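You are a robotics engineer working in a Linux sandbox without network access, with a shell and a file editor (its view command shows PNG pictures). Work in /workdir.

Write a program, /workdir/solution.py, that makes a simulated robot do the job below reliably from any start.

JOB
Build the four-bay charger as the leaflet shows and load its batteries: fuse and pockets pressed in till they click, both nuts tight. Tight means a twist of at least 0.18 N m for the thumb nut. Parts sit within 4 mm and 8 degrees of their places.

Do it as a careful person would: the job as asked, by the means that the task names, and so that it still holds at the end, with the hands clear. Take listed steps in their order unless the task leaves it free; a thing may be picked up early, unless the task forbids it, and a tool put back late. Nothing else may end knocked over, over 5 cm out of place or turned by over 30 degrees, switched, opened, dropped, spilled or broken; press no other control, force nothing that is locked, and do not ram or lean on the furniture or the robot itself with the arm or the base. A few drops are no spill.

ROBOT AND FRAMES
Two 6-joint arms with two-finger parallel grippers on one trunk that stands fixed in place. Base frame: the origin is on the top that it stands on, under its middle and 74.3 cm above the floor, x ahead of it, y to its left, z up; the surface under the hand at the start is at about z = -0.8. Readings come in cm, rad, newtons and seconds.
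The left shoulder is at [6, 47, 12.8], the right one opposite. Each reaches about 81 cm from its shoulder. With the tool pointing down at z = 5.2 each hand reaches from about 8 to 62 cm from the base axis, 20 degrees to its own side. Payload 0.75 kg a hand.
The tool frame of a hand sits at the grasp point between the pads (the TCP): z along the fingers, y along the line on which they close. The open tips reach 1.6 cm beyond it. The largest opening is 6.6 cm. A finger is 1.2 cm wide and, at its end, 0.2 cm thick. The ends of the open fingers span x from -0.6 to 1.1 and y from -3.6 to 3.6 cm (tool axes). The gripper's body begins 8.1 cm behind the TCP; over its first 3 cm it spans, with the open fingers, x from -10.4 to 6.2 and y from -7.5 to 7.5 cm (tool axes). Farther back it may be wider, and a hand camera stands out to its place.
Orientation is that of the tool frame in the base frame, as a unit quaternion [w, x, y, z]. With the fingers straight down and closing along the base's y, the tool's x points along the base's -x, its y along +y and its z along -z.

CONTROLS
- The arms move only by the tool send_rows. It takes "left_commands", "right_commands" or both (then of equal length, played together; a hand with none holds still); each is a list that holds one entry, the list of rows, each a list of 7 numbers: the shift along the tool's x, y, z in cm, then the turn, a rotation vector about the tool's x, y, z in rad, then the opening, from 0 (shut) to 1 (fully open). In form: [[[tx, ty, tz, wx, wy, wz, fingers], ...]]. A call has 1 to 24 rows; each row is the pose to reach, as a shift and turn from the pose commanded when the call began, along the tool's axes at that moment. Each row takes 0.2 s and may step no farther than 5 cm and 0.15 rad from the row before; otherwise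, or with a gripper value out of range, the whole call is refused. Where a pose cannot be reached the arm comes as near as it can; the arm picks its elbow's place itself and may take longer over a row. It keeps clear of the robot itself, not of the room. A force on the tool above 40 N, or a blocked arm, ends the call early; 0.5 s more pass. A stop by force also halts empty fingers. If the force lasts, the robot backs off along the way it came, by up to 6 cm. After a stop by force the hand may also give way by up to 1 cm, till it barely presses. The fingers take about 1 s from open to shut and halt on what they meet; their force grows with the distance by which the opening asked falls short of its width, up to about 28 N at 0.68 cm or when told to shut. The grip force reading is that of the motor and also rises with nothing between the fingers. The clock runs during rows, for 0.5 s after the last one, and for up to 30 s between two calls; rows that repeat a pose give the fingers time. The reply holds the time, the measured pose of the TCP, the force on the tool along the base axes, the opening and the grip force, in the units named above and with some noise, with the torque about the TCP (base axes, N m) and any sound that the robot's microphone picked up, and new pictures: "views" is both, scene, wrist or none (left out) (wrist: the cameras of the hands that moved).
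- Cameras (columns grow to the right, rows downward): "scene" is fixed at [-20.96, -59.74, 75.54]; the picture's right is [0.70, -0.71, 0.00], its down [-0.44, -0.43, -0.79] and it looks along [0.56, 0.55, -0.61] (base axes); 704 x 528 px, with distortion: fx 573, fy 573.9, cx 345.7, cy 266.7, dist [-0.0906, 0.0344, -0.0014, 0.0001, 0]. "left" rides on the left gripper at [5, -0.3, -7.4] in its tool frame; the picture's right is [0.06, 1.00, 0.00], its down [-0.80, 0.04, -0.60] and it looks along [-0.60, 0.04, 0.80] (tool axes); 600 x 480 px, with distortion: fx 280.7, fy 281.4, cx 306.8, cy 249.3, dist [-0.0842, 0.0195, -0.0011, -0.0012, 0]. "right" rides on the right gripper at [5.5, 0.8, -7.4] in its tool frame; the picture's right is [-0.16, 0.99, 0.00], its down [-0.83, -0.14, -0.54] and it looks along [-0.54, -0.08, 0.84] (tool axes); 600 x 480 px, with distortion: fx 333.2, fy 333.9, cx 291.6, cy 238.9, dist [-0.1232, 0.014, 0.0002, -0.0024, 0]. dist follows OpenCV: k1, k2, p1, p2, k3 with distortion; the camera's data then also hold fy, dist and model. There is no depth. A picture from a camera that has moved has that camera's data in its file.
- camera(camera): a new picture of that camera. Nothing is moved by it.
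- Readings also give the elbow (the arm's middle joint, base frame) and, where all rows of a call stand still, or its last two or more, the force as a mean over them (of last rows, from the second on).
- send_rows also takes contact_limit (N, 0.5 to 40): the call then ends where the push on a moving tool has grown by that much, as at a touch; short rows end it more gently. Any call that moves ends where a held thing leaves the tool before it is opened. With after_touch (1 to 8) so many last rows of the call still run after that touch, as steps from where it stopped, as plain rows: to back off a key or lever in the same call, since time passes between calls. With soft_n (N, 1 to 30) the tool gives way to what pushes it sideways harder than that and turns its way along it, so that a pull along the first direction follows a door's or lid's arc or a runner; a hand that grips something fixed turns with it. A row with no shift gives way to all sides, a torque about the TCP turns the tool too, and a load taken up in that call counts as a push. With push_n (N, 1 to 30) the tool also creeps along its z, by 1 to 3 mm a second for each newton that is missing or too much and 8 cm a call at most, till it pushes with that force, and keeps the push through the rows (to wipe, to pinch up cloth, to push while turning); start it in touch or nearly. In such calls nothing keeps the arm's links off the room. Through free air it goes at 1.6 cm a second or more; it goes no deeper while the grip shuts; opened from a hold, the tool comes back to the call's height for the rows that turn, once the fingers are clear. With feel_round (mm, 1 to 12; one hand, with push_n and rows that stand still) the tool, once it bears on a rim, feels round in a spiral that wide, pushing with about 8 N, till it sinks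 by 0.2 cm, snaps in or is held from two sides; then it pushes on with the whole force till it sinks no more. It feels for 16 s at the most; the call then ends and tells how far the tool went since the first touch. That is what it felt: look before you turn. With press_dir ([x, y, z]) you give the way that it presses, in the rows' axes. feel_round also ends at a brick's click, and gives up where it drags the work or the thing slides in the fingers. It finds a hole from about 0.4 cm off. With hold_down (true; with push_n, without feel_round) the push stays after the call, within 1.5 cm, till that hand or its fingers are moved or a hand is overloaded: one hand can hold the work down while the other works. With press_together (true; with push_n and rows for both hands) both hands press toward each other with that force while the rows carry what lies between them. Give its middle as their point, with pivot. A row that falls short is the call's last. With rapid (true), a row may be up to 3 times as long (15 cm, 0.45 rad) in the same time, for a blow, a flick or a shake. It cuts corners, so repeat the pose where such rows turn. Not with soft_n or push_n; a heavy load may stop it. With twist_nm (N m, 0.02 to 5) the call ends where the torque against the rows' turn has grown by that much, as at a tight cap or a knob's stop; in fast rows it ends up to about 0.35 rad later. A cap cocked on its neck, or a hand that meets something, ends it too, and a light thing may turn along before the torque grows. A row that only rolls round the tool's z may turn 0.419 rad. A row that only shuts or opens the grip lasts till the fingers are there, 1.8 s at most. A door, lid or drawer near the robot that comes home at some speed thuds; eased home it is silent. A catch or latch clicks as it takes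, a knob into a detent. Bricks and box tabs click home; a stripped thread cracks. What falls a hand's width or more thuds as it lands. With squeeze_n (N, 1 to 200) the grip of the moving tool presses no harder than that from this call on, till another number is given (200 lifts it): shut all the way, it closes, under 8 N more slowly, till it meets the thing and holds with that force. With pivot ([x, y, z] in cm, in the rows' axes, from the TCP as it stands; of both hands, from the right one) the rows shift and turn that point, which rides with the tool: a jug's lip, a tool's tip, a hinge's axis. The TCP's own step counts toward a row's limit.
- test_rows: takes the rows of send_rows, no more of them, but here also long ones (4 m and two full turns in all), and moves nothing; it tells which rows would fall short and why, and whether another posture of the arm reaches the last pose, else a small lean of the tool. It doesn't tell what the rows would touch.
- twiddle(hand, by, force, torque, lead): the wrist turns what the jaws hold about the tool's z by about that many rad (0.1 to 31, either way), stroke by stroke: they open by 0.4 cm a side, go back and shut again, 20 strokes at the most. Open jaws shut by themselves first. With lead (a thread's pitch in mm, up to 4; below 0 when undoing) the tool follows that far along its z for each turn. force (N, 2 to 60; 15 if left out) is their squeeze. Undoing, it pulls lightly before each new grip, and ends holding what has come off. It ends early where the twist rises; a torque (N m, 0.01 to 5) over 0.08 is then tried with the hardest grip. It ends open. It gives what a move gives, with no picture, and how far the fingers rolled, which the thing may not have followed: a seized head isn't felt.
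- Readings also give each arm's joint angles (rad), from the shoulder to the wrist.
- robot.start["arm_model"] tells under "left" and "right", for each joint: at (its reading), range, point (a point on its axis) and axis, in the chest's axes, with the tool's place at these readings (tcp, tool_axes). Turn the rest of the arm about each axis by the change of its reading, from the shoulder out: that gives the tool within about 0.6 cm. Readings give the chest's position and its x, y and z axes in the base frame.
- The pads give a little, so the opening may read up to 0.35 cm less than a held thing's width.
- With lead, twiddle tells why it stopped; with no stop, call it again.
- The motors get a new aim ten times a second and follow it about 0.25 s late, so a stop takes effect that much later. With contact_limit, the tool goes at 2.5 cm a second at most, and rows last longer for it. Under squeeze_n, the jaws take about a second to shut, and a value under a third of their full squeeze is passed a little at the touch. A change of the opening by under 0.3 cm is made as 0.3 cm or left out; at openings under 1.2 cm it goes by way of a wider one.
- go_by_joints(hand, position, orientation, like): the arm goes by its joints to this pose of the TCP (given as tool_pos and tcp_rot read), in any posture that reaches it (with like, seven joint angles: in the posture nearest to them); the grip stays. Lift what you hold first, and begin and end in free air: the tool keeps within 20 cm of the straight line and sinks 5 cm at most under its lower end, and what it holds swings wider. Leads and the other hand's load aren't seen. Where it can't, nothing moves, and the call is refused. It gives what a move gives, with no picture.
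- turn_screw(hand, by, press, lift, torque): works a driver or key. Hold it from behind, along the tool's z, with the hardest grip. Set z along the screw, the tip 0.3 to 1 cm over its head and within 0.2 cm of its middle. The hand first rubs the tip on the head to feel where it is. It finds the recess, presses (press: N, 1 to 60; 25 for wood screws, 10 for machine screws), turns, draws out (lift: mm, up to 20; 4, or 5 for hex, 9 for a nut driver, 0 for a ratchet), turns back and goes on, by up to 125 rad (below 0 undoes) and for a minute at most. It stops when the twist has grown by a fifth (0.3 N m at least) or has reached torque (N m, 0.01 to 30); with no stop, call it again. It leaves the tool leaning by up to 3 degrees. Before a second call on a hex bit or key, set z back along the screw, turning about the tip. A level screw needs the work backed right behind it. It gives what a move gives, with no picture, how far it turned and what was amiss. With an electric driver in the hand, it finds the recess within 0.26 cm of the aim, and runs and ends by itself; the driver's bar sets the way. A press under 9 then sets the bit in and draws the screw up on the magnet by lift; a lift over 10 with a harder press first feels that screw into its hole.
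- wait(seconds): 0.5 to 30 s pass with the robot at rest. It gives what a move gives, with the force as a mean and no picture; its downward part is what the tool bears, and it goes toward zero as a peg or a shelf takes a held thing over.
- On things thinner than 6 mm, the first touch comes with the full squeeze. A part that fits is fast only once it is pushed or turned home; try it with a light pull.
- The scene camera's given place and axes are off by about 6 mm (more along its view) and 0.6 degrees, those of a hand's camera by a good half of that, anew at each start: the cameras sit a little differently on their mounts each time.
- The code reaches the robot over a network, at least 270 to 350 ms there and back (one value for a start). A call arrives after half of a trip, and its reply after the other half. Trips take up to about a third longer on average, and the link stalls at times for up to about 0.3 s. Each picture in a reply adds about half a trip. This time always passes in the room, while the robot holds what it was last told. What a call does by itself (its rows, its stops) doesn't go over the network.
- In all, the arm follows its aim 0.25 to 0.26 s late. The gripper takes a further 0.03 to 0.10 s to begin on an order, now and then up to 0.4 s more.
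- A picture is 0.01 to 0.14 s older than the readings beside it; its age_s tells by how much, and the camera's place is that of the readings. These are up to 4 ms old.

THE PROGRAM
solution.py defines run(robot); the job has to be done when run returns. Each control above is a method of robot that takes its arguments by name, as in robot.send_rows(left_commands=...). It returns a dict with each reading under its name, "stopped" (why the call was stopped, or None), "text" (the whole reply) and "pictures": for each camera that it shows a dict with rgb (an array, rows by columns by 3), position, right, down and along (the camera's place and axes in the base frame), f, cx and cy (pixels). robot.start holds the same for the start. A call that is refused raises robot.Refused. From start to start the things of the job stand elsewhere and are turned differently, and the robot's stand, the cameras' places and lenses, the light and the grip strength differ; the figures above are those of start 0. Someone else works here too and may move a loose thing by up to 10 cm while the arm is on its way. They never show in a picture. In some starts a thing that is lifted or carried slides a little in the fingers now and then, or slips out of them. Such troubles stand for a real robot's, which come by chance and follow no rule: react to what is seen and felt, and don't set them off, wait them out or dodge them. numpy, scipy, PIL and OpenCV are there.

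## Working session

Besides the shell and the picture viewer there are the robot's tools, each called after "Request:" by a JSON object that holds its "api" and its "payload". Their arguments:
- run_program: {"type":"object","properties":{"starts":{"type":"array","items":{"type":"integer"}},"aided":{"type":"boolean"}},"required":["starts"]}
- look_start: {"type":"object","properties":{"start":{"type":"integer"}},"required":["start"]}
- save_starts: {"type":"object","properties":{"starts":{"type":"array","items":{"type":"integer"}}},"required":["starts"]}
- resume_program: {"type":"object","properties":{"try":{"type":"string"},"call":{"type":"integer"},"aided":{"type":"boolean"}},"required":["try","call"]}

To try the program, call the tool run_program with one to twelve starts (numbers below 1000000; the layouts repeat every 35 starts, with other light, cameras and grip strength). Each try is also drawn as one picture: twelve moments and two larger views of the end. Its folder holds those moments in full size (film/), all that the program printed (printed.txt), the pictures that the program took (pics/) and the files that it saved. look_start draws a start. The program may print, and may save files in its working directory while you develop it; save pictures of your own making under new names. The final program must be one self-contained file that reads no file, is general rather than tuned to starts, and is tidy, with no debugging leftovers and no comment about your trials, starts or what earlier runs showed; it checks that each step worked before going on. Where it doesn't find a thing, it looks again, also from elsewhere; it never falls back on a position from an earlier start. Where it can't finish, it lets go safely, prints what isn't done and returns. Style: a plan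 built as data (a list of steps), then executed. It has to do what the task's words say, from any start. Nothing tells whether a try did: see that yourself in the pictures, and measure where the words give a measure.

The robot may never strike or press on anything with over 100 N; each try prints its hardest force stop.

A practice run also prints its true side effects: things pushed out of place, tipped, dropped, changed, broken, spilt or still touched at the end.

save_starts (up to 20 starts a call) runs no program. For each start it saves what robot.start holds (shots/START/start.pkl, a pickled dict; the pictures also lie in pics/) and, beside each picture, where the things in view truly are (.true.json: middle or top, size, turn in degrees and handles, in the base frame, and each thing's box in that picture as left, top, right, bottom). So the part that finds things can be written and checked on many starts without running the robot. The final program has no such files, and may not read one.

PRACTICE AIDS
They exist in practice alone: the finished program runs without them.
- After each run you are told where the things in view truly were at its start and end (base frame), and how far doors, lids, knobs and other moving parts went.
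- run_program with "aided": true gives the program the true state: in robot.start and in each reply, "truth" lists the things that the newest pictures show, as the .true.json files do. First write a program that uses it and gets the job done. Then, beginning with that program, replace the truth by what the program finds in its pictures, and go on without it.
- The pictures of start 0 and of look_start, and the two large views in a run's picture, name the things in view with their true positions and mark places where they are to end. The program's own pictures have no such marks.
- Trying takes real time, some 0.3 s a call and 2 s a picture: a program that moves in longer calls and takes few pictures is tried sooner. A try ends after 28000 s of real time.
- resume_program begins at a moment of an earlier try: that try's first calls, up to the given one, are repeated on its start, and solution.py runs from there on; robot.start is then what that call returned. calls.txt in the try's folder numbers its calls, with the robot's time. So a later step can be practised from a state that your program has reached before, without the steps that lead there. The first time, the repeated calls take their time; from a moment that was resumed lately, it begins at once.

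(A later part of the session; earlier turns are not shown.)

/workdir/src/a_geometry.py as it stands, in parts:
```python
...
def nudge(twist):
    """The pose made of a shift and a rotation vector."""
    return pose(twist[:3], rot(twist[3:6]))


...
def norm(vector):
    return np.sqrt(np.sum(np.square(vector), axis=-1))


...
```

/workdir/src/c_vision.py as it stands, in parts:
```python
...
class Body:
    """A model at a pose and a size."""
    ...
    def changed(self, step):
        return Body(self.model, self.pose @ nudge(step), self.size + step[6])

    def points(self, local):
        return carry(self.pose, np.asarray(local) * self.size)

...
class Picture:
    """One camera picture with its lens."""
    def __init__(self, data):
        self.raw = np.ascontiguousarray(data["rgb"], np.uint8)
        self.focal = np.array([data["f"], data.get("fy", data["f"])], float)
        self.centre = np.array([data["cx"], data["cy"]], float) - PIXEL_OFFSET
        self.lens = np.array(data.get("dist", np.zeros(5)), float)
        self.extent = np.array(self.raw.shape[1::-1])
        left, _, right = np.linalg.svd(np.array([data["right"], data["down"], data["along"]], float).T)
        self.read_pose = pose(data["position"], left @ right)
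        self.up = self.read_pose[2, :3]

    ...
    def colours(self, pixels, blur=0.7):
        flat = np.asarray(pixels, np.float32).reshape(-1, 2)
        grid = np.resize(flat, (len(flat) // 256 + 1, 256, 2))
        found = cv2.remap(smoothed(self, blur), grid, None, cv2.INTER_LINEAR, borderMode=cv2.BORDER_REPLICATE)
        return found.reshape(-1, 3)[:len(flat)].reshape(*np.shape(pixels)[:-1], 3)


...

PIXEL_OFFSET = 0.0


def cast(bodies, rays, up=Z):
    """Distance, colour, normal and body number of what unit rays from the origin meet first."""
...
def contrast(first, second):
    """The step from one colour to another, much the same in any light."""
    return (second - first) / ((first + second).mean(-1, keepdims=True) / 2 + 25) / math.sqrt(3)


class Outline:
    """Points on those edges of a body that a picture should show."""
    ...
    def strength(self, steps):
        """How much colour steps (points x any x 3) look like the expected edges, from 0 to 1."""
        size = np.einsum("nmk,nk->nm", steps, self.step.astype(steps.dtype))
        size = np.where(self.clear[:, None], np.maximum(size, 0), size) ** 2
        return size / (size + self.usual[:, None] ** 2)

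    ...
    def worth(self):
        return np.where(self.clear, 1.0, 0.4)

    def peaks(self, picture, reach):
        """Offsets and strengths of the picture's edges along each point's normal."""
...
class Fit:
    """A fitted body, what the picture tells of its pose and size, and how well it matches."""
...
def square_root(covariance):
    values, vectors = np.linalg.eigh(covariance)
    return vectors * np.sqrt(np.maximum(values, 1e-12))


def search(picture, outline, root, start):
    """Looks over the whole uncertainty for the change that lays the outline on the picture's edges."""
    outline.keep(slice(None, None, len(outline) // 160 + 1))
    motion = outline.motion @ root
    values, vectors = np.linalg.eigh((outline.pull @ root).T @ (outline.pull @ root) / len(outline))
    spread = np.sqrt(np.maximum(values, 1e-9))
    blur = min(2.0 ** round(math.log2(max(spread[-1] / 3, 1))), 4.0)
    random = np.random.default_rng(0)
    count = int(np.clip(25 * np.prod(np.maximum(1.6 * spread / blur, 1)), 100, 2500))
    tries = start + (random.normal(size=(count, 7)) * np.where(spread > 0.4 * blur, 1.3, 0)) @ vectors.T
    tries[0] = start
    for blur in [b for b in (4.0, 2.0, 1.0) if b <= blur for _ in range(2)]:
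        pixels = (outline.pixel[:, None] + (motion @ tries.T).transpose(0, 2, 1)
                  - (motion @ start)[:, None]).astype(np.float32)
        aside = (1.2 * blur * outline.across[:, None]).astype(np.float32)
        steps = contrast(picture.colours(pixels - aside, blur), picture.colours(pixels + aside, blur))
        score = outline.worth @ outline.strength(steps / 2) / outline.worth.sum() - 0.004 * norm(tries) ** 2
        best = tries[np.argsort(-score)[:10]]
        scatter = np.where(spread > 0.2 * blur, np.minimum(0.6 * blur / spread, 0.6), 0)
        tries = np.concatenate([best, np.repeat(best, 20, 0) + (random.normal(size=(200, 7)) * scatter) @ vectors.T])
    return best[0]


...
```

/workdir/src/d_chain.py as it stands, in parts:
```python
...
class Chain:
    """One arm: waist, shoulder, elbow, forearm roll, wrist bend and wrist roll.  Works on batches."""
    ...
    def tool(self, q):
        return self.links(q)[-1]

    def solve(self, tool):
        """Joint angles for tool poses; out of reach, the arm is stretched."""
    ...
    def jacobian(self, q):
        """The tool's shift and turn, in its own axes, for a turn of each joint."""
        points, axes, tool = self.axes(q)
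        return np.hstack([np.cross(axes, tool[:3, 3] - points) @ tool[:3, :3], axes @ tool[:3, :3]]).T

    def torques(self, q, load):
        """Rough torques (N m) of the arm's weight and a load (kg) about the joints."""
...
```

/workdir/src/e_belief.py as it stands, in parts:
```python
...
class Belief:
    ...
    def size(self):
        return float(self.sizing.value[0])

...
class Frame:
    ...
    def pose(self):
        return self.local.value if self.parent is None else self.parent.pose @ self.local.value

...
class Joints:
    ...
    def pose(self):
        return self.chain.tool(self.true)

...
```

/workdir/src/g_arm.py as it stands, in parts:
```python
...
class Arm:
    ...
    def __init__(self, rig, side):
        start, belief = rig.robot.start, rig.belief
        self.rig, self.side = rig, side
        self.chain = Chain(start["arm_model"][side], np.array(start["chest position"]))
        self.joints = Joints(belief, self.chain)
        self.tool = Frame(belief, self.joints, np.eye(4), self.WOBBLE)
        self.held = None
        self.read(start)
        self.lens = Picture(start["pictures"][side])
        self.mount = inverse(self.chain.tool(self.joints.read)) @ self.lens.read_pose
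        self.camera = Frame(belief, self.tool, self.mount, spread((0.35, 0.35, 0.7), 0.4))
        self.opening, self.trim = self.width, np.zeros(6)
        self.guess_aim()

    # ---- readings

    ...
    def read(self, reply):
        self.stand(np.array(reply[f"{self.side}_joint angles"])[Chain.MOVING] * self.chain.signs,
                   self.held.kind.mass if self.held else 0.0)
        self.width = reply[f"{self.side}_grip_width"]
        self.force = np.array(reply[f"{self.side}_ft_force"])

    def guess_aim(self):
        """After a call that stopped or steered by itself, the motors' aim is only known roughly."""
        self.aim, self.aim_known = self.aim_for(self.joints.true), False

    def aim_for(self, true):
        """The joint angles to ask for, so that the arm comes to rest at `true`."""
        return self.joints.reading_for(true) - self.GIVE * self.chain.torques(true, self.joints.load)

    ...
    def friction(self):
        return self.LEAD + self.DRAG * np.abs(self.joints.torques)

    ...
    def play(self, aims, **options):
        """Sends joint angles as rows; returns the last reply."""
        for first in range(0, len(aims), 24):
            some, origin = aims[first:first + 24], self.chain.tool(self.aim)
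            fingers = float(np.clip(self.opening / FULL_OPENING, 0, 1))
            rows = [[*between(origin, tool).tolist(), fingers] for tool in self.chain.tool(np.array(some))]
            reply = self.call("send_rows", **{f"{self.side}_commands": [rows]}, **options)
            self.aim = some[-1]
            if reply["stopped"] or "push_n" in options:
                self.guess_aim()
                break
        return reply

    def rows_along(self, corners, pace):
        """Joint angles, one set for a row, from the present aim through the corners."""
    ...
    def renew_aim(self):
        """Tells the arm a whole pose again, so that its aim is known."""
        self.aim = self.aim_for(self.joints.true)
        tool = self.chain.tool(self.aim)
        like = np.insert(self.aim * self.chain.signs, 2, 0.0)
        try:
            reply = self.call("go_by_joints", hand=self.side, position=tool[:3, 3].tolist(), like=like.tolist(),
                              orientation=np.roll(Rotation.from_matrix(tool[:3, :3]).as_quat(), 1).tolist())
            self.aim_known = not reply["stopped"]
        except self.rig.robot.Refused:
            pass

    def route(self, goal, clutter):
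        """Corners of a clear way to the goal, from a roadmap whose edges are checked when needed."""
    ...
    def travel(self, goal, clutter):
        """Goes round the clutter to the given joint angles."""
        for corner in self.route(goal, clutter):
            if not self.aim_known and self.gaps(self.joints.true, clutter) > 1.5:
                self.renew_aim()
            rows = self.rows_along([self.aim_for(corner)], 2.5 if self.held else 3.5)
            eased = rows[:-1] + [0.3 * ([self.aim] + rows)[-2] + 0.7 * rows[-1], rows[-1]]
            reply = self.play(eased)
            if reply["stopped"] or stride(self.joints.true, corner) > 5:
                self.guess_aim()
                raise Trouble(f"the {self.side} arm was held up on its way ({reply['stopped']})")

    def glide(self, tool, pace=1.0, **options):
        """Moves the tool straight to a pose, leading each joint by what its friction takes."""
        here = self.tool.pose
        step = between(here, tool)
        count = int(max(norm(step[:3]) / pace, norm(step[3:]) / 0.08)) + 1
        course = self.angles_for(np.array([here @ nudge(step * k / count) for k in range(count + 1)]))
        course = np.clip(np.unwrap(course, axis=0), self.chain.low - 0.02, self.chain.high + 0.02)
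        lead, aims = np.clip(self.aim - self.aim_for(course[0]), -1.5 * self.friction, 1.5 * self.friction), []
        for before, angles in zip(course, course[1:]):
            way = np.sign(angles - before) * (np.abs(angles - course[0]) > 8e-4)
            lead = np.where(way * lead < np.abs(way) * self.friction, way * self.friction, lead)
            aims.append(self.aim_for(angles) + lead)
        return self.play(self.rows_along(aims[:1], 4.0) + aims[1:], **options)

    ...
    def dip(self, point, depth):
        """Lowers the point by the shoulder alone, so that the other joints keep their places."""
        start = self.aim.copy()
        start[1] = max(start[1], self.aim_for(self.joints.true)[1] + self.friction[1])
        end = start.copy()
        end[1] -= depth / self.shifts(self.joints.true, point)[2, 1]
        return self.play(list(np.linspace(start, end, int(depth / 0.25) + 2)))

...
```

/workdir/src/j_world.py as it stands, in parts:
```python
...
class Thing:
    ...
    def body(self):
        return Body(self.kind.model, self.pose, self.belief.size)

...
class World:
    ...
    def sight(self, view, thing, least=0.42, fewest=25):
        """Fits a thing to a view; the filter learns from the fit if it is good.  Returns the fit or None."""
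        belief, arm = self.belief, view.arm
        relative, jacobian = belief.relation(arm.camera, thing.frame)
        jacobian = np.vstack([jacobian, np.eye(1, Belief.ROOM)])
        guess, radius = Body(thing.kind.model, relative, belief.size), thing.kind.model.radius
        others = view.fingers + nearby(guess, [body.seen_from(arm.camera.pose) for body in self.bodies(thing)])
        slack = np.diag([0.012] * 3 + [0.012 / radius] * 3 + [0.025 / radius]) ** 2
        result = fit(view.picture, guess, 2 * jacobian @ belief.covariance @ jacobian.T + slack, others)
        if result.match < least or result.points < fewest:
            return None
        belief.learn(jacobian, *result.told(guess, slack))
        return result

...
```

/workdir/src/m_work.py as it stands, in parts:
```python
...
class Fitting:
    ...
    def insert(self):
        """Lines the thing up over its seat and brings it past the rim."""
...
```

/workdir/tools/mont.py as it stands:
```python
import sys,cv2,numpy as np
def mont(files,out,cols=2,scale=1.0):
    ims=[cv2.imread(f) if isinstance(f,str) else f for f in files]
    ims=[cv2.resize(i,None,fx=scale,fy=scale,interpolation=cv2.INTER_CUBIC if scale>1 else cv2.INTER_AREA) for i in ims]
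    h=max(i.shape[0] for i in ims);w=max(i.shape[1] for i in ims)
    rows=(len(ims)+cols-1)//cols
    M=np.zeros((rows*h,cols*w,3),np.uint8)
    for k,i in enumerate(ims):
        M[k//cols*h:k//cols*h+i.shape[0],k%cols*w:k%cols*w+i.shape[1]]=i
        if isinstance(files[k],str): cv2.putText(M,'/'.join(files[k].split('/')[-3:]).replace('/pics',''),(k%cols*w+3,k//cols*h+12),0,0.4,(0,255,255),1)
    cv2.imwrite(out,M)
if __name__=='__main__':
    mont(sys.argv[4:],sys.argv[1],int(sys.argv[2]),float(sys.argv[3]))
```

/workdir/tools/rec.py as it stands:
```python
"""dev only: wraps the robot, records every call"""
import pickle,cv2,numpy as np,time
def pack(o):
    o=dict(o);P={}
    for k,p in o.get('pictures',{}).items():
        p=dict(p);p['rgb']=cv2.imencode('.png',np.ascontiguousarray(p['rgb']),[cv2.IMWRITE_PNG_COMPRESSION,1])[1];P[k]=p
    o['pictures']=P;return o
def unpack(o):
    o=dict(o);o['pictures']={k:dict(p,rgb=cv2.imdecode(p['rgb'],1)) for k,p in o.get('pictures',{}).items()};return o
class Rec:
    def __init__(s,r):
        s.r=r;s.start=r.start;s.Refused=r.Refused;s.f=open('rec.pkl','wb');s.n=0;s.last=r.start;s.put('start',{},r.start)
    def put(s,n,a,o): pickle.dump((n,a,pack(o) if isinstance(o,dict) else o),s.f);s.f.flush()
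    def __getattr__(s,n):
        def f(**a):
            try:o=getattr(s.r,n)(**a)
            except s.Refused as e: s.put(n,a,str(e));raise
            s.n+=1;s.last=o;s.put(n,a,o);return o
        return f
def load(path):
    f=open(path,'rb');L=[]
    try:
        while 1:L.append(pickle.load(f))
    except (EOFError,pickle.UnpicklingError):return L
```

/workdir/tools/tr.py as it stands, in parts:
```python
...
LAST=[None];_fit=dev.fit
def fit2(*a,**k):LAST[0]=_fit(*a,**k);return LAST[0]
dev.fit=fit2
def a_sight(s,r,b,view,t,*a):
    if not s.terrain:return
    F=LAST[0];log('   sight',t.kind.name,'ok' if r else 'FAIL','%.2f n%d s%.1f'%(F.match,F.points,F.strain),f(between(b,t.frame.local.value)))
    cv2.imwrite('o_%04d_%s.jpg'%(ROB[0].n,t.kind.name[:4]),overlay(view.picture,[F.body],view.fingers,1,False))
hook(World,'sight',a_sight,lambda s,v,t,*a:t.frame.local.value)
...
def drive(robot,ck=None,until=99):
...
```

Request:
{"api": "run_program", "payload": {"starts": [1,3,10,16]}}

```text
start 1: the program ran to its end; ended at 344 s after 167 calls; force stops 0; side effects: gang card3 is still touched; picture: runs/016_start1/film.png
truly, at the start (base frame, cm): charger chassis middle [33.6, 3.1, 3.3], turned -79.0 degrees; power supply middle [51.1, -36.1, 1.2], turned -12.0 degrees; circuit card middle [45.5, 16.1, 2.1], turned 98.0 degrees; circuit card middle [46.1, 12.4, 2.1], turned 98.0 degrees; circuit card middle [46.6, 8.6, 2.1], turned 98.0 degrees; circuit card middle [47.1, 4.9, 2.1], turned 98.0 degrees; cooling fan middle [26.0, -17.2, 1.5], turned -87.0 degrees; capacitor middle [15.0, -17.9, 1.3], turned -157.0 degrees; charger cover middle [39.3, 40.7, 3.5], turned -5.0 degrees; training pack middle [31.7, -24.9, 3.9], turned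 -99.0 degrees; training pack middle [36.5, -25.6, 3.9], turned 81.0 degrees; training pack middle [41.3, -26.4, 3.9], turned 81.0 degrees; training pack middle [46.0, -27.2, 3.9], turned 81.0 degrees; fuse middle [12.3, -7.3, -0.1], turned 64.0 degrees; thumb nut middle [57.0, -18.2, 0.3], turned 61.0 degrees; thumb nut middle [55.6, -22.2, 0.3], turned -111.0 degrees
truly, at the end (base frame, cm): charger chassis middle [33.6, 3.1, 3.3], turned -79.0 degrees; power supply middle [51.1, -36.1, 1.2], turned -12.0 degrees; circuit card middle [28.7, 8.6, 2.4], turned 101.0 degrees; circuit card middle [29.4, 5.3, 2.4], turned 102.0 degrees; circuit card middle [30.1, 2.0, 2.4], turned 102.0 degrees; circuit card middle [46.9, 5.6, 5.2], turned 98.0 degrees; cooling fan middle [26.0, -17.2, 1.5], turned -87.0 degrees; capacitor middle [15.0, -17.9, 1.3], turned -157.0 degrees; charger cover middle [39.3, 40.7, 3.5], turned -5.0 degrees; training pack middle [31.7, -24.9, 3.9], turned -99.0 degrees; training pack middle [36.5, -25.6, 3.9], turned 81.0 degrees; training pack middle [41.3, -26.4, 3.9], turned 81.0 degrees; training pack middle [46.0, -27.2, 3.9], turned 81.0 degrees; fuse middle [12.3, -7.3, -0.1], turned 64.0 degrees; thumb nut middle [57.0, -18.2, 0.3], turned 61.0 degrees; thumb nut middle [55.6, -22.2, 0.3], turned -111.0 degrees
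167 The card: it is not to be seen in the fingers.
GAVE UP at step 3 todo
cpu 32

start 3: the program ran to its end; ended at 216 s after 93 calls; force stops 0; side effects: gang card0 is still touched; picture: runs/016_start3/film.png
truly, at the start (base frame, cm): charger chassis middle [32.5, 6.0, 3.6], turned -89.0 degrees; power supply middle [13.2, -13.3, 1.5], turned -105.0 degrees; circuit card middle [49.7, 13.4, 2.5], turned 93.0 degrees; circuit card middle [49.9, 9.5, 2.5], turned 93.0 degrees; circuit card middle [50.8, 4.1, 2.5], turned 87.0 degrees; circuit card middle [50.3, 1.8, 2.5], turned 93.0 degrees; cooling fan middle [30.6, 24.7, 1.8], turned 13.0 degrees; capacitor middle [27.9, -15.1, 1.6], turned -35.0 degrees; charger cover middle [43.5, 36.8, 3.8], turned -86.0 degrees; training pack middle [39.9, -22.5, 4.3], turned 86.0 degrees; training pack middle [44.8, -22.9, 4.3], turned 86.0 degrees; training pack middle [49.8, -23.2, 4.3], turned 86.0 degrees; training pack middle [54.7, -23.5, 4.3], turned 85.0 degrees; fuse middle [13.7, -29.0, 0.2], turned 34.0 degrees; thumb nut middle [42.0, 20.7, 0.5], turned -35.0 degrees; thumb nut middle [13.5, 2.6, 0.5], turned -57.0 degrees
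truly, at the end (base frame, cm): charger chassis middle [32.5, 6.0, 3.6], turned -89.0 degrees; power supply middle [13.2, -13.3, 1.5], turned -105.0 degrees; circuit card middle [49.7, 13.3, 5.3], turned 93.0 degrees; circuit card middle [49.9, 9.5, 2.5], turned 93.0 degrees; circuit card middle [50.8, 4.1, 2.5], turned 87.0 degrees; circuit card middle [50.3, 1.8, 2.5], turned 93.0 degrees; cooling fan middle [30.6, 24.7, 1.8], turned 13.0 degrees; capacitor middle [27.9, -15.1, 1.6], turned -35.0 degrees; charger cover middle [43.5, 36.8, 3.8], turned -86.0 degrees; training pack middle [39.9, -22.5, 4.3], turned 86.0 degrees; training pack middle [44.8, -22.9, 4.3], turned 86.0 degrees; training pack middle [49.8, -23.2, 4.3], turned 86.0 degrees; training pack middle [54.7, -23.5, 4.3], turned 85.0 degrees; thumb nut middle [42.0, 20.7, 0.5], turned -35.0 degrees; thumb nut middle [13.5, 2.6, 0.5], turned -57.0 degrees; battery pocket middle [24.4, 26.2, 0.9], turned 65.0 degrees
65 One view is left out: the right arm finds no clear way.
65 One view is left out: the right arm finds no clear way.
93 The card: it is not to be seen in the fingers.
GAVE UP at step 0 todo
cpu 30

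start 10: the program ran to its end; ended at 272 s after 117 calls; force stops 0; side effects: none; picture: runs/016_start10/film.png
truly, at the start (base frame, cm): charger chassis middle [27.4, 0.4, 3.9], turned -94.0 degrees; power supply middle [42.2, -29.2, 1.8], turned 76.0 degrees; circuit card middle [43.6, 11.5, 2.7], turned 78.0 degrees; circuit card middle [42.6, 9.2, 2.7], turned 77.0 degrees; circuit card middle [41.8, 5.5, 2.7], turned 77.0 degrees; circuit card middle [40.9, 1.8, 2.7], turned 77.0 degrees; cooling fan middle [33.8, 18.5, 2.1], turned 91.0 degrees; capacitor middle [14.9, -2.4, 1.8], turned -179.0 degrees; charger cover middle [43.7, 32.6, 4.0], turned -84.0 degrees; training pack middle [11.7, -30.8, 4.5], turned 103.0 degrees; training pack middle [16.4, -29.7, 4.5], turned 103.0 degrees; training pack middle [21.1, -28.7, 4.5], turned 103.0 degrees; training pack middle [25.8, -27.6, 4.5], turned 103.0 degrees; fuse middle [28.9, -17.0, 0.5], turned 65.0 degrees; thumb nut middle [39.9, -2.9, 0.8], turned 79.0 degrees; thumb nut middle [40.3, -12.6, 0.8], turned -26.0 degrees
truly, at the end (base frame, cm): charger chassis middle [27.4, 0.4, 3.9], turned -94.0 degrees; power supply middle [42.2, -29.2, 1.8], turned 76.0 degrees; circuit card middle [43.7, 11.5, 2.7], turned 78.0 degrees; circuit card middle [42.6, 9.2, 2.7], turned 77.0 degrees; circuit card middle [24.2, 6.9, 2.9], turned 87.0 degrees; circuit card middle [40.9, 1.9, 2.7], turned 77.0 degrees; cooling fan middle [33.8, 18.5, 2.1], turned 91.0 degrees; capacitor middle [14.9, -2.4, 1.8], turned -179.0 degrees; charger cover middle [43.7, 32.6, 4.0], turned -84.0 degrees; training pack middle [11.7, -30.8, 4.5], turned 103.0 degrees; training pack middle [16.4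, -29.7, 4.5], turned 103.0 degrees; training pack middle [21.1, -28.7, 4.5], turned 103.0 degrees; training pack middle [25.8, -27.6, 4.5], turned 103.0 degrees; fuse middle [28.9, -17.0, 0.5], turned 65.0 degrees; thumb nut middle [39.9, -2.9, 0.8], turned 79.0 degrees; thumb nut middle [40.3, -12.6, 0.8], turned -26.0 degrees
117 The card: it is not to be seen in its seat.
GAVE UP at step 0 todo
cpu 31

start 16: the program ran to its end; ended at 272 s after 118 calls; force stops 0; side effects: none; picture: runs/016_start16/film.png
truly, at the start (base frame, cm): charger chassis middle [31.4, 1.1, 3.4], turned -95.0 degrees; power supply middle [13.4, -22.6, 1.3], turned 176.0 degrees; circuit card middle [46.4, -5.3, 2.2], turned 98.0 degrees; circuit card middle [46.4, -8.6, 2.2], turned 90.0 degrees; circuit card middle [47.2, -10.7, 2.2], turned 95.0 degrees; circuit card middle [47.5, -14.4, 2.2], turned 95.0 degrees; cooling fan middle [29.8, -33.9, 1.6], turned 114.0 degrees; capacitor middle [11.9, -14.1, 1.4], turned 17.0 degrees; charger cover middle [46.2, 27.6, 3.5], turned -89.0 degrees; training pack middle [36.0, -29.1, 4.0], turned 98.0 degrees; training pack middle [40.8, -28.5, 4.0], turned 98.0 degrees; training pack middle [45.5, -27.8, 4.0], turned 98.0 degrees; training pack middle [50.2, -27.2, 4.0], turned 98.0 degrees; fuse middle [27.1, -17.4, 0.0], turned -165.0 degrees; thumb nut middle [45.6, 6.8, 0.4], turned 158.0 degrees; thumb nut middle [29.3, -29.3, 0.4], turned 137.0 degrees
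truly, at the end (base frame, cm): charger chassis middle [31.4, 1.1, 3.4], turned -95.0 degrees; power supply middle [13.4, -22.6, 1.3], turned 176.0 degrees; circuit card middle [46.4, -5.3, 2.2], turned 98.0 degrees; circuit card middle [46.4, -8.6, 2.2], turned 90.0 degrees; circuit card middle [47.2, -10.7, 2.2], turned 95.0 degrees; circuit card middle [28.3, 7.6, 2.5], turned 85.0 degrees; cooling fan middle [29.8, -33.9, 1.6], turned 114.0 degrees; capacitor middle [11.9, -14.1, 1.4], turned 17.0 degrees; charger cover middle [46.2, 27.6, 3.5], turned -89.0 degrees; training pack middle [36.0, -29.1, 4.0], turned 98.0 degrees; training pack middle [40.8, -28.5, 4.0], turned 98.0 degrees; training pack middle [45.5, -27.8, 4.0], turned 98.0 degrees; training pack middle [50.2, -27.2, 4.0], turned 98.0 degrees; fuse middle [27.1, -17.4, 0.0], turned -165.0 degrees; thumb nut middle [45.6, 6.8, 0.4], turned 158.0 degrees; thumb nut middle [29.3, -29.3, 0.4], turned 137.0 degrees
118 The card: it is not home yet.
GAVE UP at step 0 todo
cpu 30
```

```bash
cd /workdir/runs && tail -32 016_start1/log.txt; for s in 3 10 16; do echo == $s; tail -7 016_start$s/log.txt; done; python ../tools/mont.py ../tmp/a.png 2 1.0 $(for s in 1 3 10 16; do ls 016_start$s/o_*card.jpg | tail -1; done)
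```

```text
 131   insert [-0.8  0.1  8.3  0.   0.3 -0.2] F[0 3 1] w0.70
 132   lower [-0.3 -0.1 -0.4 -0.   0.2 -0.1] F[-2  3  6] w0.70
 132   release [-0.3 -0.1 -0.4 -0.   0.2 -0.1] F[-2  3  6] w0.70
 136    sight chassis ok 0.69 n523 s0.7 [-0.5  0.   0.   0.   0.   0.1]
 136    sight card ok 0.66 n270 s0.5 [ 0.1  0.6 -0.7 -0.   0.  -0.1]
 136   check [ 0.2  0.5 -1.  -0.   0.2 -0.2] F[ 1 -1 -3] w2.42
 136 STEP 2
 136 CARRY card left final from [46.  9.] tilt 0 0 w0.84 cost 3.5
 138    sight card ok 0.68 n308 s0.8 [ 0.3 -1.1  0.6 -0.1 -0.  -0.3]
 141   grasp [-0.8 -1.1  3.9  0.6 -0.   0.1] w0.70
 143    sight card ok 0.64 n580 s0.8 [-2.  -1.4  0.5  0.8  1.6 -0.1]
 146    sight card ok 0.68 n528 s0.2 [ 0.1  0.1  0.   0.  -0.2 -0. ]
 146    sight chassis ok 0.60 n429 s1.4 [ 0.1 -0.   0.  -0.  -0.  -0.1]
 148    settle 1 0.069
 149    sight card ok 0.65 n520 s0.4 [ 0.  -0.1  0.  -0.2 -0.1  0.1]
 149    sight chassis ok 0.57 n417 s1.5 [ 0.   0.2 -0.  -0.  -0.  -0. ]
 153    settle 4 0.034
 154    dip 1.44 [ 1.1  0.6  8.9  0.1 -0.3  0. ] F[1 0 1] w0.70
 155    dip 0.30 [-0.8 -0.5  3.8  0.   0.5 -0.2] F[-3  4  0] w0.70
 155   insert [-0.8 -0.5  3.8  0.   0.5 -0.2] F[-3  4  0] w0.70
 156   lower [ 0.2 -0.2 -1.2  0.2 -0.   0.1] F[0 0 4] w0.70
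 156   release [ 0.2 -0.2 -1.2  0.2 -0.   0.1] F[0 0 4] w0.70
 160    sight chassis ok 0.67 n463 s1.2 [ 0.3 -0.8  0.  -0.  -0.  -0.1]
 160    sight card ok 0.64 n267 s0.6 [ 0.3 -0.6 -0.5 -0.2  0.5 -0.1]
 160   check [ 0.2 -0.  -1.6 -0.   0.4  0.1] F[ 0 -2 -4] w2.42
 160 STEP 3
 160 CARRY card left final from [47.  5.] tilt 8 8 w0.84 cost 3.9
 162    sight card ok 0.71 n288 s0.9 [-2.9 -0.   0.   0.1  0.2 -0. ]
 165   grasp [-0.1 -2.9  6.4  0.8  0.  -0.1] w0.70
 167    sight card FAIL 0.35 n300 s2.1 [0. 0. 0. 0. 0. 0.]
 167    sight card FAIL 0.38 n370 s3.4 [0. 0. 0. 0. 0. 0.]
 167 !! The card: it is not to be seen in the fingers.
== 3
  86 STEP 0
  86 CARRY card left final from [50. 14.] tilt 1 0 w0.86 cost 3.3
  88    sight card ok 0.69 n289 s0.9 [ 1.  -1.6  0.2 -0.1 -0.3 -0.5]
  91   grasp [-0.8  0.8  1.  -0.1 -0.3 -0.2] w0.75
  93    sight card FAIL 0.29 n449 s2.7 [0. 0. 0. 0. 0. 0.]
  93    sight card FAIL 0.31 n366 s2.5 [0. 0. 0. 0. 0. 0.]
  93 !! The card: it is not to be seen in the fingers.
== 10
 112    dip 1.47 [-0.3 -0.1  7.8  0.   0.  -0.1] F[0 4 3] w0.72
 112   insert [-0.3 -0.1  7.8  0.   0.  -0.1] F[0 4 3] w0.72
 113   lower [ 0.2  0.1 -0.1  0.1 -0.1 -0.1] F[0 0 6] w0.72
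 113   release [ 0.2  0.1 -0.1  0.1 -0.1 -0.1] F[0 0 6] w0.72
 117    sight chassis ok 0.69 n649 s1.2 [-0.1 -0.1  0.  -0.   0.   0.2]
 117    sight card FAIL 0.29 n339 s2.3 [0. 0. 0. 0. 0. 0.]
 117 !! The card: it is not to be seen in its seat.
== 16
 113    dip 1.39 [ 1.6 -1.   4.3 -0.2 -0.3  0. ] F[-2 -6 -1] w0.72
 113   insert [ 1.6 -1.   4.3 -0.2 -0.3  0. ] F[-2 -6 -1] w0.72
 114   lower [ 1.1 -0.3 -0.1 -0.1 -0.3  0.2] F[-2 -3  5] w0.72
 114   release [ 1.1 -0.3 -0.1 -0.1 -0.3  0.2] F[-2 -3  5] w0.72
 118    sight chassis ok 0.74 n654 s1.1 [ 0.3 -0.3  0.   0.   0.   0.2]
 118    sight card ok 0.52 n253 s2.3 [ 3.2  0.5  0.   0.9  2.3 -0.2]
 118 !! The card: it is not home yet.
```

View /workdir/tmp/a.png

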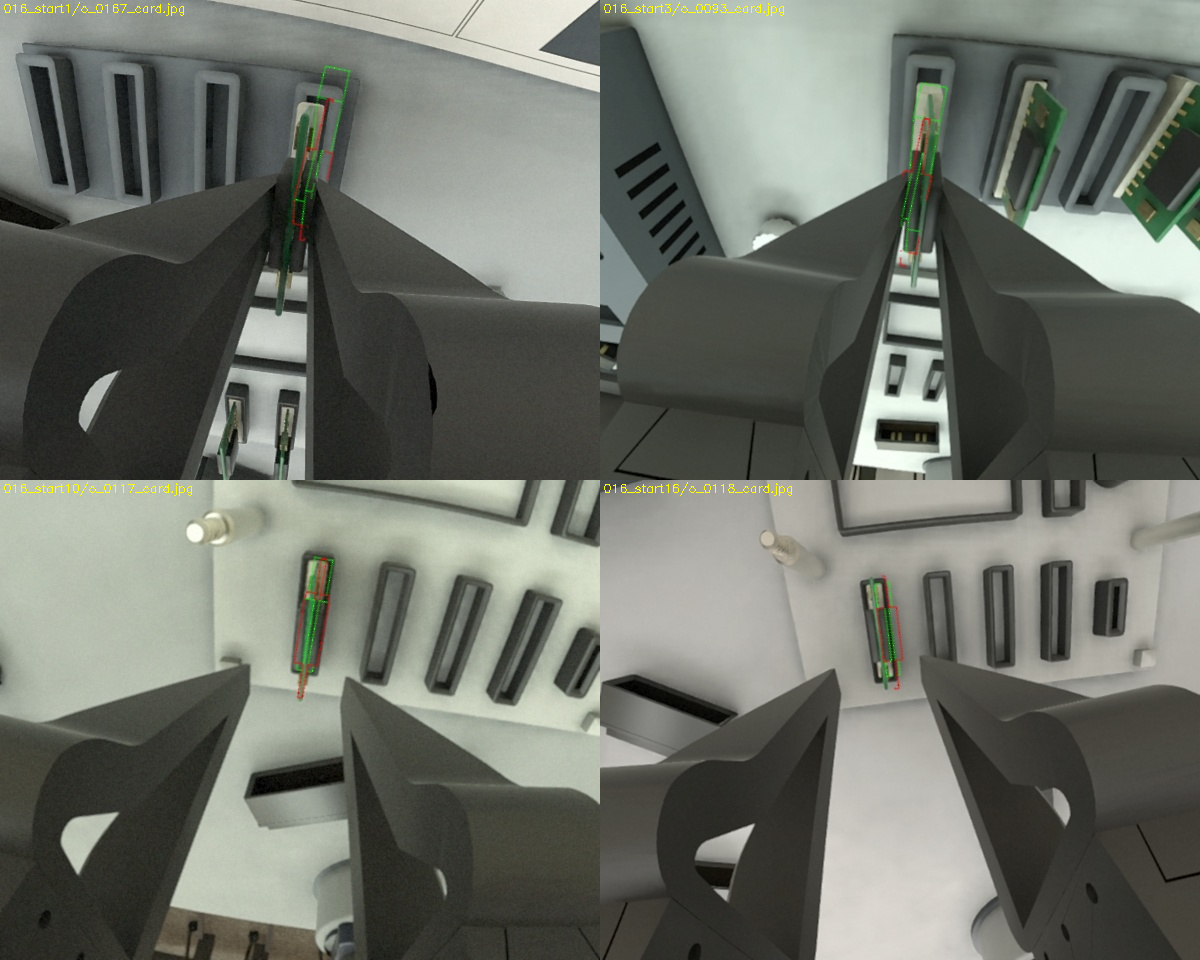

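```bash
cd /workdir/tools && cat > t_fric.py <<'EOF'
from dev import *
import rec
def data(d):
    L=rec.load(d+'/rec.pkl');st=L[0][2];ch={k:Chain(st['arm_model'][k],np.array(st['chest position'])) for k in('left','right')}
    aim={};last={};D={'left':[],'right':[]}
    for n,a,o in L[1:]:
        if not isinstance(o,dict) or n=='camera':continue
        k=a.get('hand') or ('left' if 'left_commands' in a else 'right');c=ch[k];q=np.array(o[k+'_joint angles'])[Chain.MOVING]*c.signs
        if n=='go_by_joints':aim[k]=pose(a['position'],Rotation.from_quat(np.roll(a['orientation'],-1)).as_matrix())
        elif n!='send_rows' or o['stopped'] or 'push_n' in a:aim.pop(k,None)
        elif k in aim:
            rows=a[k+'_commands'][0];Q=c.solve(np.array([aim[k]]+[aim[k]@nudge(np.array(r)) for r in rows]));aim[k]=aim[k]@nudge(np.array(rows[-1]))
            if k in last and (np.sign(Q[-1]-Q[-2])*(q-last[k])>-.002).all():D[k].append(np.stack([(q-Q[-1])*1e3,c.torques(q,0),(q-last[k])*1e3,(Q[-1]-Q[-2])*1e3]))
        last[k]=q
    return {k:np.array(v) for k,v in D.items()}
if __name__=='__main__':
  for d in sys.argv[1:]:
    for k,D in data(d).items():
        out=''
        for j in range(6):
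            e,t,dq,v=D[abs(D[:,2,j])>8,:,j].T;s=np.sign(dq)
            A=np.stack([t,-s*abs(t)] if j==1 else [t,-s] if j in(2,3,4) else [-s],1);x=np.linalg.lstsq(A,e,rcond=None)[0]
            out+=' | j%d n%d %s r%.1f'%(j,len(e),x.round(1),(e-A@x).std())
        print(d[-7:],k[0],out)
EOF
python t_fric.py ../runs/016_start*; python - <<'EOF'
from t_fric import *
D=data('../runs/016_start1')['left']
for r in D[-24:]:print('sh e%4.0f t%.1f dq%5.0f v%4.0f | el e%4.0f t%.1f dq%5.0f v%4.0f'%(*r[:,1],*r[:,2]))
EOF
```

```text
_start1 l  | j0 n36 [2.4] r2.8 | j1 n48 [2.7 2.1] r3.6 | j2 n51 [2.8 6.7] r6.9 | j3 n32 [9.6 1.5] r2.7 | j4 n51 [-4.5  3.1] r5.2 | j5 n40 [3.4] r4.0
_start1 r  | j0 n24 [2.9] r4.3 | j1 n25 [2.8 1.9] r4.6 | j2 n25 [3.6 6.9] r6.8 | j3 n23 [4.3 4.3] r2.0 | j4 n25 [-1.7  3.4] r4.2 | j5 n25 [3.6] r4.1
start10 l  | j0 n28 [2.3] r2.4 | j1 n32 [2.8 2.1] r3.7 | j2 n31 [2.6 6.3] r4.9 | j3 n26 [11.4  1. ] r2.2 | j4 n32 [4.8 2.7] r4.3 | j5 n30 [2.9] r3.8
start10 r  | j0 n22 [3.3] r3.7 | j1 n24 [2.9 2.1] r3.6 | j2 n24 [2.5 7.4] r4.4 | j3 n23 [6.2 4.5] r2.7 | j4 n24 [2.  4.2] r3.2 | j5 n24 [3.] r5.4
start16 l  | j0 n27 [2.9] r2.0 | j1 n26 [2.9 2.1] r2.7 | j2 n27 [2.7 6.7] r2.7 | j3 n27 [8.4 2.1] r2.5 | j4 n27 [8.2 3.4] r2.3 | j5 n27 [3.3] r3.5
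start16 r  | j0 n27 [2.7] r2.6 | j1 n32 [3.1 2.1] r3.4 | j2 n30 [2.1 6.5] r5.4 | j3 n26 [8.1 3. ] r3.2 | j4 n32 [8.2 3.8] r4.3 | j5 n29 [4.3] r3.9
_start3 l  | j0 n21 [1.7] r4.9 | j1 n23 [2.9 2.3] r4.3 | j2 n24 [2.9 7. ] r7.3 | j3 n23 [8.9 2.9] r3.0 | j4 n25 [-0.3  2.7] r5.9 | j5 n24 [2.4] r5.3
_start3 r  | j0 n21 [3.1] r2.5 | j1 n23 [3.2 2.1] r3.9 | j2 n23 [2.  8.4] r5.3 | j3 n22 [6.  3.3] r2.6 | j4 n23 [11.4  3.6] r3.9 | j5 n23 [5.4] r3.5
sh e  36 t7.4 dq -108 v  -8 | el e   8 t3.3 dq   31 v   3
sh e  34 t7.0 dq  -72 v  -4 | el e  -3 t3.2 dq  260 v  16
sh e  31 t6.8 dq  -30 v -13 | el e   5 t3.2 dq   77 v  35
sh e   3 t6.9 dq   30 v   5 | el e   9 t3.2 dq    1 v  -0
sh e   3 t6.9 dq   12 v   3 | el e  -2 t3.1 dq   11 v   4
sh e  19 t6.9 dq    0 v   0 | el e   8 t3.1 dq    0 v   0
sh e  34 t6.8 dq  -55 v  -8 | el e  16 t3.3 dq  -77 v -15
sh e   7 t8.3 dq  328 v  18 | el e  19 t3.4 dq -585 v -29
sh e   5 t8.3 dq   19 v   8 | el e   5 t3.4 dq   63 v  18
sh e   4 t8.3 dq   17 v   4 | el e   6 t3.3 dq   56 v   8
sh e  10 t8.3 dq    6 v   0 | el e   6 t3.3 dq    0 v   0
sh e  43 t8.3 dq  -14 v  -2 | el e   9 t3.4 dq  -70 v -10
sh e  35 t8.2 dq  -32 v  -4 | el e  16 t3.4 dq  -47 v  -8
sh e  41 t7.5 dq -173 v  -8 | el e  -8 t3.3 dq  402 v  18
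sh e  38 t7.5 dq  -12 v  -5 | el e  -5 t3.3 dq   48 v  25
sh e  18 t7.5 dq    0 v   0 | el e   7 t3.3 dq   -4 v  -2
sh e   6 t7.5 dq    2 v   2 | el e   2 t3.2 dq   14 v   7
sh e  21 t7.5 dq    0 v -14 | el e   8 t3.2 dq    0 v  -6
sh e  21 t7.5 dq    0 v   0 | el e   8 t3.2 dq    0 v   0
sh e   7 t8.5 dq  265 v  18 | el e  13 t3.4 dq -506 v -30
sh e  -5 t8.5 dq    2 v   5 | el e  31 t3.4 dq  110 v  17
sh e   1 t8.6 dq   33 v   7 | el e  14 t3.4 dq   24 v   1
sh e   8 t8.6 dq    7 v   0 | el e  13 t3.4 dq   -1 v   0
sh e  27 t8.6 dq  -26 v  -2 | el e  37 t3.4 dq  -49 v -14
```

```bash
cd /workdir/tools && cat > t_fric.py <<'EOF'
from dev import *
import rec
from scipy.optimize import least_squares
def data(d):
    L=rec.load(d+'/rec.pkl');st=L[0][2];ch={k:Chain(st['arm_model'][k],np.array(st['chest position'])) for k in('left','right')}
    aim={};D={'left':[],'right':[]}
    for n,a,o in L[1:]:
        if not isinstance(o,dict) or n=='camera':continue
        k=a.get('hand') or ('left' if 'left_commands' in a else 'right');c=ch[k];q=np.array(o[k+'_joint angles'])[Chain.MOVING]*c.signs
        if n=='go_by_joints':aim[k]=pose(a['position'],Rotation.from_quat(np.roll(a['orientation'],-1)).as_matrix())
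        elif n!='send_rows' or o['stopped'] or 'push_n' in a:aim.pop(k,None)
        elif k in aim:
            rows=a[k+'_commands'][0];Q=c.solve(np.array([aim[k]]+[aim[k]@nudge(np.array(r)) for r in rows]));aim[k]=aim[k]@nudge(np.array(rows[-1]))
            D[k].append((Q,q,c.torques(q,0),c.tool(q)[:3,:3]@c.jacobian(q)[:3],c.tool(q)[:3,3],c.tool(q)[:3,3]-o[k+'_tool_pos']))
    return list(D.values())
def res(x,D):
    g=np.r_[0,x[:4],0];f0=x[4:10];dr=np.r_[0,x[10:14],0];s=np.zeros(6);R=[]
    for Q,q,t,J,p,_ in D:
        fr=(f0+dr*abs(t))*1e-3
        for d in np.diff(Q,axis=0):s=np.clip(s+d,-fr,fr)
        R.append(q-(Q[-1]+g*t*1e-3-s))
    return np.array(R)
if __name__=='__main__':
    DD=[D for d in sys.argv[1:] for D in data(d)]
    def F(x):
        return np.concatenate([np.c_[np.einsum('nij,nj->ni',np.array([r[3] for r in D]),R:=res(x,D))*10,R*150].ravel() for D in DD])
    x=least_squares(F,[2.9,2.7,8,8,2.5,1,2,3,3,3,2,1.5,1,1],loss='soft_l1').x;print(x)
    for D in DD:
        E=np.array([rot(-Z*r[1][0])@r[3]@e*10 for r,e in zip(D,res(x,D))]);P=np.array([r[4] for r in D]);near=np.r_[False,norm(np.diff(P,axis=0))<5];k=np.flatnonzero(near)
        print(len(E),'mean',E.mean(0).round(1),'sd',E.std(0).round(1),'fk',(10*np.mean([r[5] for r in D],0)).round(1),*([np.sqrt(((E[k]-a*E[k-1])**2).mean(0)).round(1) for a in(0,.5,1)] if len(k)>4 else []))
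EOF
python t_fric.py ../runs/016_start*; python -c "
import pickle;s=pickle.load(open('/workdir/shots/1/start.pkl','rb'));print(s['arm_model']['left']['point'],s['arm_model']['left']['tcp'])"
```

```text
[ 2.81  2.63  9.03  4.06  2.36  3.07 11.82  2.04  3.37  2.95  1.56 -1.38  1.61 -2.09]
84 mean [ 0.1  0.1 -0. ] sd [0.9 0.9 1.5] fk [ 0.1  0.  -0.1] [0.8 0.9 1.4] [0.8 0.8 1.5] [1.  0.9 1.9]
26 mean [ 0.1 -0.1 -0.9] sd [0.8 0.8 0.9] fk [ 0.  -0.1 -0.2]
46 mean [ 0.  -0.1  0.6] sd [0.8 0.7 1.8] fk [-0.  -0.1 -0. ] [0.7 0.5 2.6] [0.8 0.6 1.8] [1.  0.7 1.8]
26 mean [ 0.3  0.2 -0.2] sd [0.8 0.9 1.1] fk [-0.1 -0.1  0.1] [0.7 0.8 1. ] [0.7 0.7 1.5] [1.  0.8 2. ]
27 mean [ 0.   0.  -0.2] sd [0.6 0.5 0.7] fk [-0.1  0.2 -0.3]
46 mean [ 0.6  0.2 -0.1] sd [0.7 0.8 1.2] fk [ 0.1  0.2 -0.4] [0.9 0.8 1.3] [0.8 0.8 1.5] [0.9 0.9 1.9]
28 mean [0.1 0.1 0. ] sd [0.9 1.  1. ] fk [ 0.1 -0.  -0.1] [0.6 0.6 1.1] [0.7 0.8 1. ] [0.9 1.2 1.2]
25 mean [ 0.3 -0.6  0. ] sd [0.7 1.1 1.1] fk [-0.   0.1  0. ]
[[6.0, 47.0, -4.8], [6.0, 47.0, 0.0], [6.0, 47.0, 0.0], [9.67, 44.12, 30.23], [25.17, 31.96, 33.64], [32.93, 25.88, 35.35], [32.78, 25.97, 24.88]] [32.66, 26.05, 15.38]
```

```bash
cd /workdir && python - <<'EOF'
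s=open('tools/tr.py').read()
s=s.replace("def fit2(*a,**k):LAST[0]=_fit(*a,**k);return LAST[0]","def fit2(*a,**k):LAST[:]=[_fit(*a,**k),a];return LAST[0]\nMODELS={id(v.model):k for k,v in vars(dev).items() if isinstance(v,Kind)};MODELS.update({id(m):k for k,m in FINGERS.items()});SIG=open('sights.pkl','wb')\npb=lambda b:(MODELS[id(b.model)],b.pose,b.size)")
s=s.replace("    cv2.imwrite('o_%04d","    A=LAST[1];pickle.dump((ROB[0].n,ROB[0].k,pb(A[1]),A[2],[pb(x) for x in A[3]]),SIG);SIG.flush()\n    cv2.imwrite('o_%04d")
open('tools/tr.py','w').write(s)
s=open('tools/rec.py').read()
s=s.replace("s.n=0;s.last","s.n=0;s.k=-1;s.last").replace("def put(s,n,a,o): ","def put(s,n,a,o): s.k+=1;")
s+='''class Replay:
    class Refused(Exception):pass
    def __init__(s,path):s.L=load(path);s.start=unpack(s.L[0][2]);s.i=0
    def __getattr__(s,n):
        def f(**a):
            s.i+=1;m,_,o=s.L[s.i];assert m==n,(s.i,m,n)
            if isinstance(o,str):raise s.Refused(o)
            return unpack(o)
        return f
'''
open('tools/rec.py','w').write(s)
EOF
cat > tools/replay.py <<'EOF'
import sys,os;sys.path.insert(0,'/workdir/tools')
d=sys.argv[1];o='/workdir/tmp/re_'+d;os.makedirs(o,exist_ok=True);os.chdir(o)
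import tr,rec
tr.drive(rec.Replay(f'/workdir/runs/{d}/rec.pkl'),*sys.argv[2:])
EOF
export OMP_NUM_THREADS=1; for s in 1 3 10 16; do echo $s; done | xargs -P2 -I{} sh -c 'python tools/replay.py 016_start{} | tail -2; cp tmp/re_016_start{}/sights.pkl runs/016_start{}/; rm -r tmp/re_016_start{}'
```

```text
GAVE UP at step 0 todo
cpu 24
GAVE UP at step 3 todo
cpu 26
GAVE UP at step 0 todo
cpu 26
GAVE UP at step 0 todo
cpu 25
```

```bash
cd /workdir && python - <<'EOF'
s=open('src/c_vision.py').read()
a=s.index('def search(picture');
s=s[:a]+'''def distinct(changes, scores, scale, count):
    """The best changes that lie apart by more than 1, once multiplied by `scale`."""
    changes, chosen = changes[np.argsort(-scores)], []
    while len(changes) and len(chosen) < count:
        chosen.append(changes[0])
        changes = changes[norm((changes - changes[0]) @ scale) > 1]
    return np.array(chosen)


def search(picture, outline, root):
    """Looks over the whole uncertainty for changes that lay the outline on the picture's edges, the best first."""
    motion = outline.motion @ root
    values, vectors = np.linalg.eigh((outline.pull @ root).T @ (outline.pull @ root) / len(outline))
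    reach = np.sqrt(np.maximum(values, 1e-9))
    widest = min(2.0 ** round(math.log2(max(reach[-1] / 3, 1))), 4.0)
    random = np.random.default_rng(0)
    count = int(np.clip(25 * np.prod(np.maximum(1.6 * reach / widest, 1)), 100, 2500))
    tries = (random.normal(size=(count, 7)) * random.uniform(0.3, 1.5, (count, 1)) * (reach > 0.4 * widest)) @ vectors.T
    for blur in [blur for blur in (4.0, 2.0, 2.0, 1.0, 1.0) if blur <= widest]:
        pixels = (outline.pixel[:, None] + (motion @ tries.T).transpose(0, 2, 1)).astype(np.float32)
        aside = (1.2 * blur * outline.across[:, None]).astype(np.float32)
        steps = contrast(picture.colours(pixels - aside, blur), picture.colours(pixels + aside, blur))
        scores = outline.worth @ outline.strength(steps / 2) / outline.worth.sum() - 0.004 * norm(tries) ** 2
        best = distinct(tries, scores, vectors * reach / (1 + 0.5 * blur), 10)
        scatter = np.where(reach > 0.2 * blur, np.minimum(0.6 * blur / reach, 0.6), 0)
        tries = np.repeat(best, 30, 0)
        tries = np.concatenate([best, tries + (random.normal(size=tries.shape) * scatter) @ vectors.T])
    return best


def refine(picture, guess, root, change, others, most):
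    """Draws the outline of the changed guess onto the nearest edges."""
    for widths in ((2.5, 2.5, 1.8, 1.8, 1.2), (1.5, 1.2, 1.0, 1.0), (1.0, 0.8, 0.8)):
        start, outline = change, Outline(picture, guess.changed(root @ change), others, most)
        if len(outline) < 8:
            return Fit(guess, np.zeros((7, 7)), np.zeros(7), 0.0, 0, 0.0)
        offsets, strengths = outline.peaks(picture, 2 * widths[0] + 1)
        pull, rows = outline.pull @ root, np.arange(len(outline))
        trust = outline.worth / (0.35 + 0.1 * np.bincount(outline.edge)[outline.edge])
        for width in widths:
            support = strengths * np.exp(-0.5 * ((offsets - (pull @ (change - start))[:, None]) / width) ** 2)
            best = support.argmax(1)
            offset, weight = offsets[rows, best], support[rows, best] * trust / width ** 2
            change = start + np.linalg.solve((pull.T * weight) @ pull + np.eye(7), pull.T @ (weight * offset) - start)
    miss = offset - pull @ (change - start)
    match = outline.worth @ (strengths[rows, best] * np.exp(-0.5 * (miss / 1.2) ** 2)) / outline.worth.sum()
    return Fit(guess.changed(root @ change), (outline.pull.T * weight) @ outline.pull,
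               outline.pull.T @ (weight * miss), float(match), len(outline), float(norm(change)))


def fit(picture, guess, covariance, others=(), most=500, rivals=0):
    """Fits a body (in the camera's frame) to the picture, given the uncertainty of its pose and size."""
    root, starts = square_root(covariance), [np.zeros(7)]
    outline = Outline(picture, guess, others, 150)
    if len(outline) >= 8 and np.mean(norm(outline.pull @ root)) > 1.2:
        found = search(picture, outline, root)
        starts = [found[0], *starts, *found[1:]][:1 + rivals]
    return max((refine(picture, guess, root, start, others, most) for start in starts),
               key=lambda result: result.match - 0.006 * result.strain ** 2)


'''
s=s.replace(" - PIXEL_OFFSET","").replace("PIXEL_OFFSET = 0.0\n\n\n","")
open('src/c_vision.py','w').write(s)
s=open('src/j_world.py').read()
s=s.replace("jacobian.T + slack, others)","jacobian.T + slack, others, rivals=4)")
open('src/j_world.py','w').write(s)

s=open('src/g_arm.py').read()
a=s.index('    GIVE = ');b=s.index('    SHAKE')
s=s[:a]+'''    GIVE = np.array([0.0, 2.8, 2.6, 9.0, 6.0, 0.0]) * 1e-3    # rad by which a motor yields to 1 N m
    LEAD = np.array([2.4, 3.0, 7.3, 2.5, 3.3, 3.0]) * 1e-3    # rad by which an aim must lead to beat friction
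    DRAG = np.array([0.0, 1.6, 0.0, 0.0, 0.0, 0.0]) * 1e-3    # and how much more for each N m borne
'''+s[b:]
s=s.replace("self.aim, self.aim_known = self.aim_for(self.joints.true), False","self.aim, self.lead, self.aim_known = self.aim_for(self.joints.true), np.zeros(6), False")
s=s.replace('''            self.aim = some[-1]
''','''            for aim in some:
                self.aim, self.lead = aim, np.clip(self.lead + aim - self.aim, -self.friction, self.friction)
''')
s=s.replace('''        self.aim = self.aim_for(self.joints.true)
        tool = self.chain.tool(self.aim)
''','''        self.guess_aim()
        tool = self.chain.tool(self.aim)
''')
a=s.index('        lead, aims = np.clip');b=s.index('        return self.play(self.rows_along(aims[:1]')
s=s[:a]+'''        lead, aims = self.lead, []
        for before, angles in zip(course, course[1:]):
            lead = np.where(np.abs(angles - course[0]) > 1e-3, np.sign(angles - before) * self.friction, lead)
            aims.append(self.aim_for(angles) + lead)
'''+s[b:]
s=s.replace("start[1] = max(start[1], self.aim_for(self.joints.true)[1] + self.friction[1])","start[1] += self.friction[1] - self.lead[1]")
s=s.replace('''        for corner in self.route(goal, clutter):
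''','''        self.trim = np.zeros(6)
        for corner in self.route(goal, clutter):
''')
open('src/g_arm.py','w').write(s)
EOF
cat > tools/t_sight.py <<'EOF'
from dev import *
import rec,dev
def sights(d):
    L=rec.load(d+'/rec.pkl');B=lambda b:Body(FINGERS[b[0]] if b[0] in(1,-1) else getattr(dev,b[0]).model,b[1],b[2])
    for n,k,g,C,O in rec.load(d+'/sights.pkl'):
        yield n,g[0],Picture(rec.unpack(L[k][2])['pictures'][L[k][1]['camera']]),B(g),C,[B(o) for o in O]
if __name__=='__main__':
  R=np.random.default_rng(0)
  for d in sys.argv[2:]:
    out=d[-8:]
    for n,name,pic,g,C,O in sights(d):
        if name not in sys.argv[1]:continue
        t0=time.time();F=fit(pic,g,C,O,rivals=4);dt=time.time()-t0;good=0
        for i in range(5):
            G=fit(pic,F.body.changed(square_root(C)@R.normal(size=7)*.7),C,O,rivals=4)
            good+=norm(G.body.points(g.model.corners)-F.body.points(g.model.corners)).max()<.12
        out+=' %d:%.2f/%.1f/%d'%(n,F.match,F.strain,good)
    print(out,'%.2fs'%dt)
EOF
cd tools; OMP_NUM_THREADS=1 python t_sight.py CARD ../runs/016_start*
```

```text
6_start1 91:0.65/0.9/5 96:0.64/0.4/4 100:0.66/0.3/5 103:0.61/0.3/4 111:0.62/0.3/3 114:0.65/0.7/5 119:0.62/0.6/1 122:0.64/1.9/4 126:0.63/0.8/5 136:0.68/0.5/4 138:0.66/0.7/4 143:0.64/0.8/3 146:0.68/0.2/5 149:0.66/0.3/5 160:0.64/0.6/4 162:0.71/0.8/5 167:0.63/1.4/4 167:0.37/1.6/0 0.24s
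_start10 93:0.60/2.2/3 99:0.56/1.4/3 102:0.58/0.8/4 105:0.54/0.6/5 117:0.68/0.7/3 0.16s
_start16 94:0.72/1.4/5 100:0.57/0.4/1 103:0.60/1.0/4 105:0.54/0.4/4 118:0.62/0.5/2 0.14s
6_start3 88:0.69/1.0/3 93:0.58/0.5/5 93:0.58/0.3/0 0.20s
```

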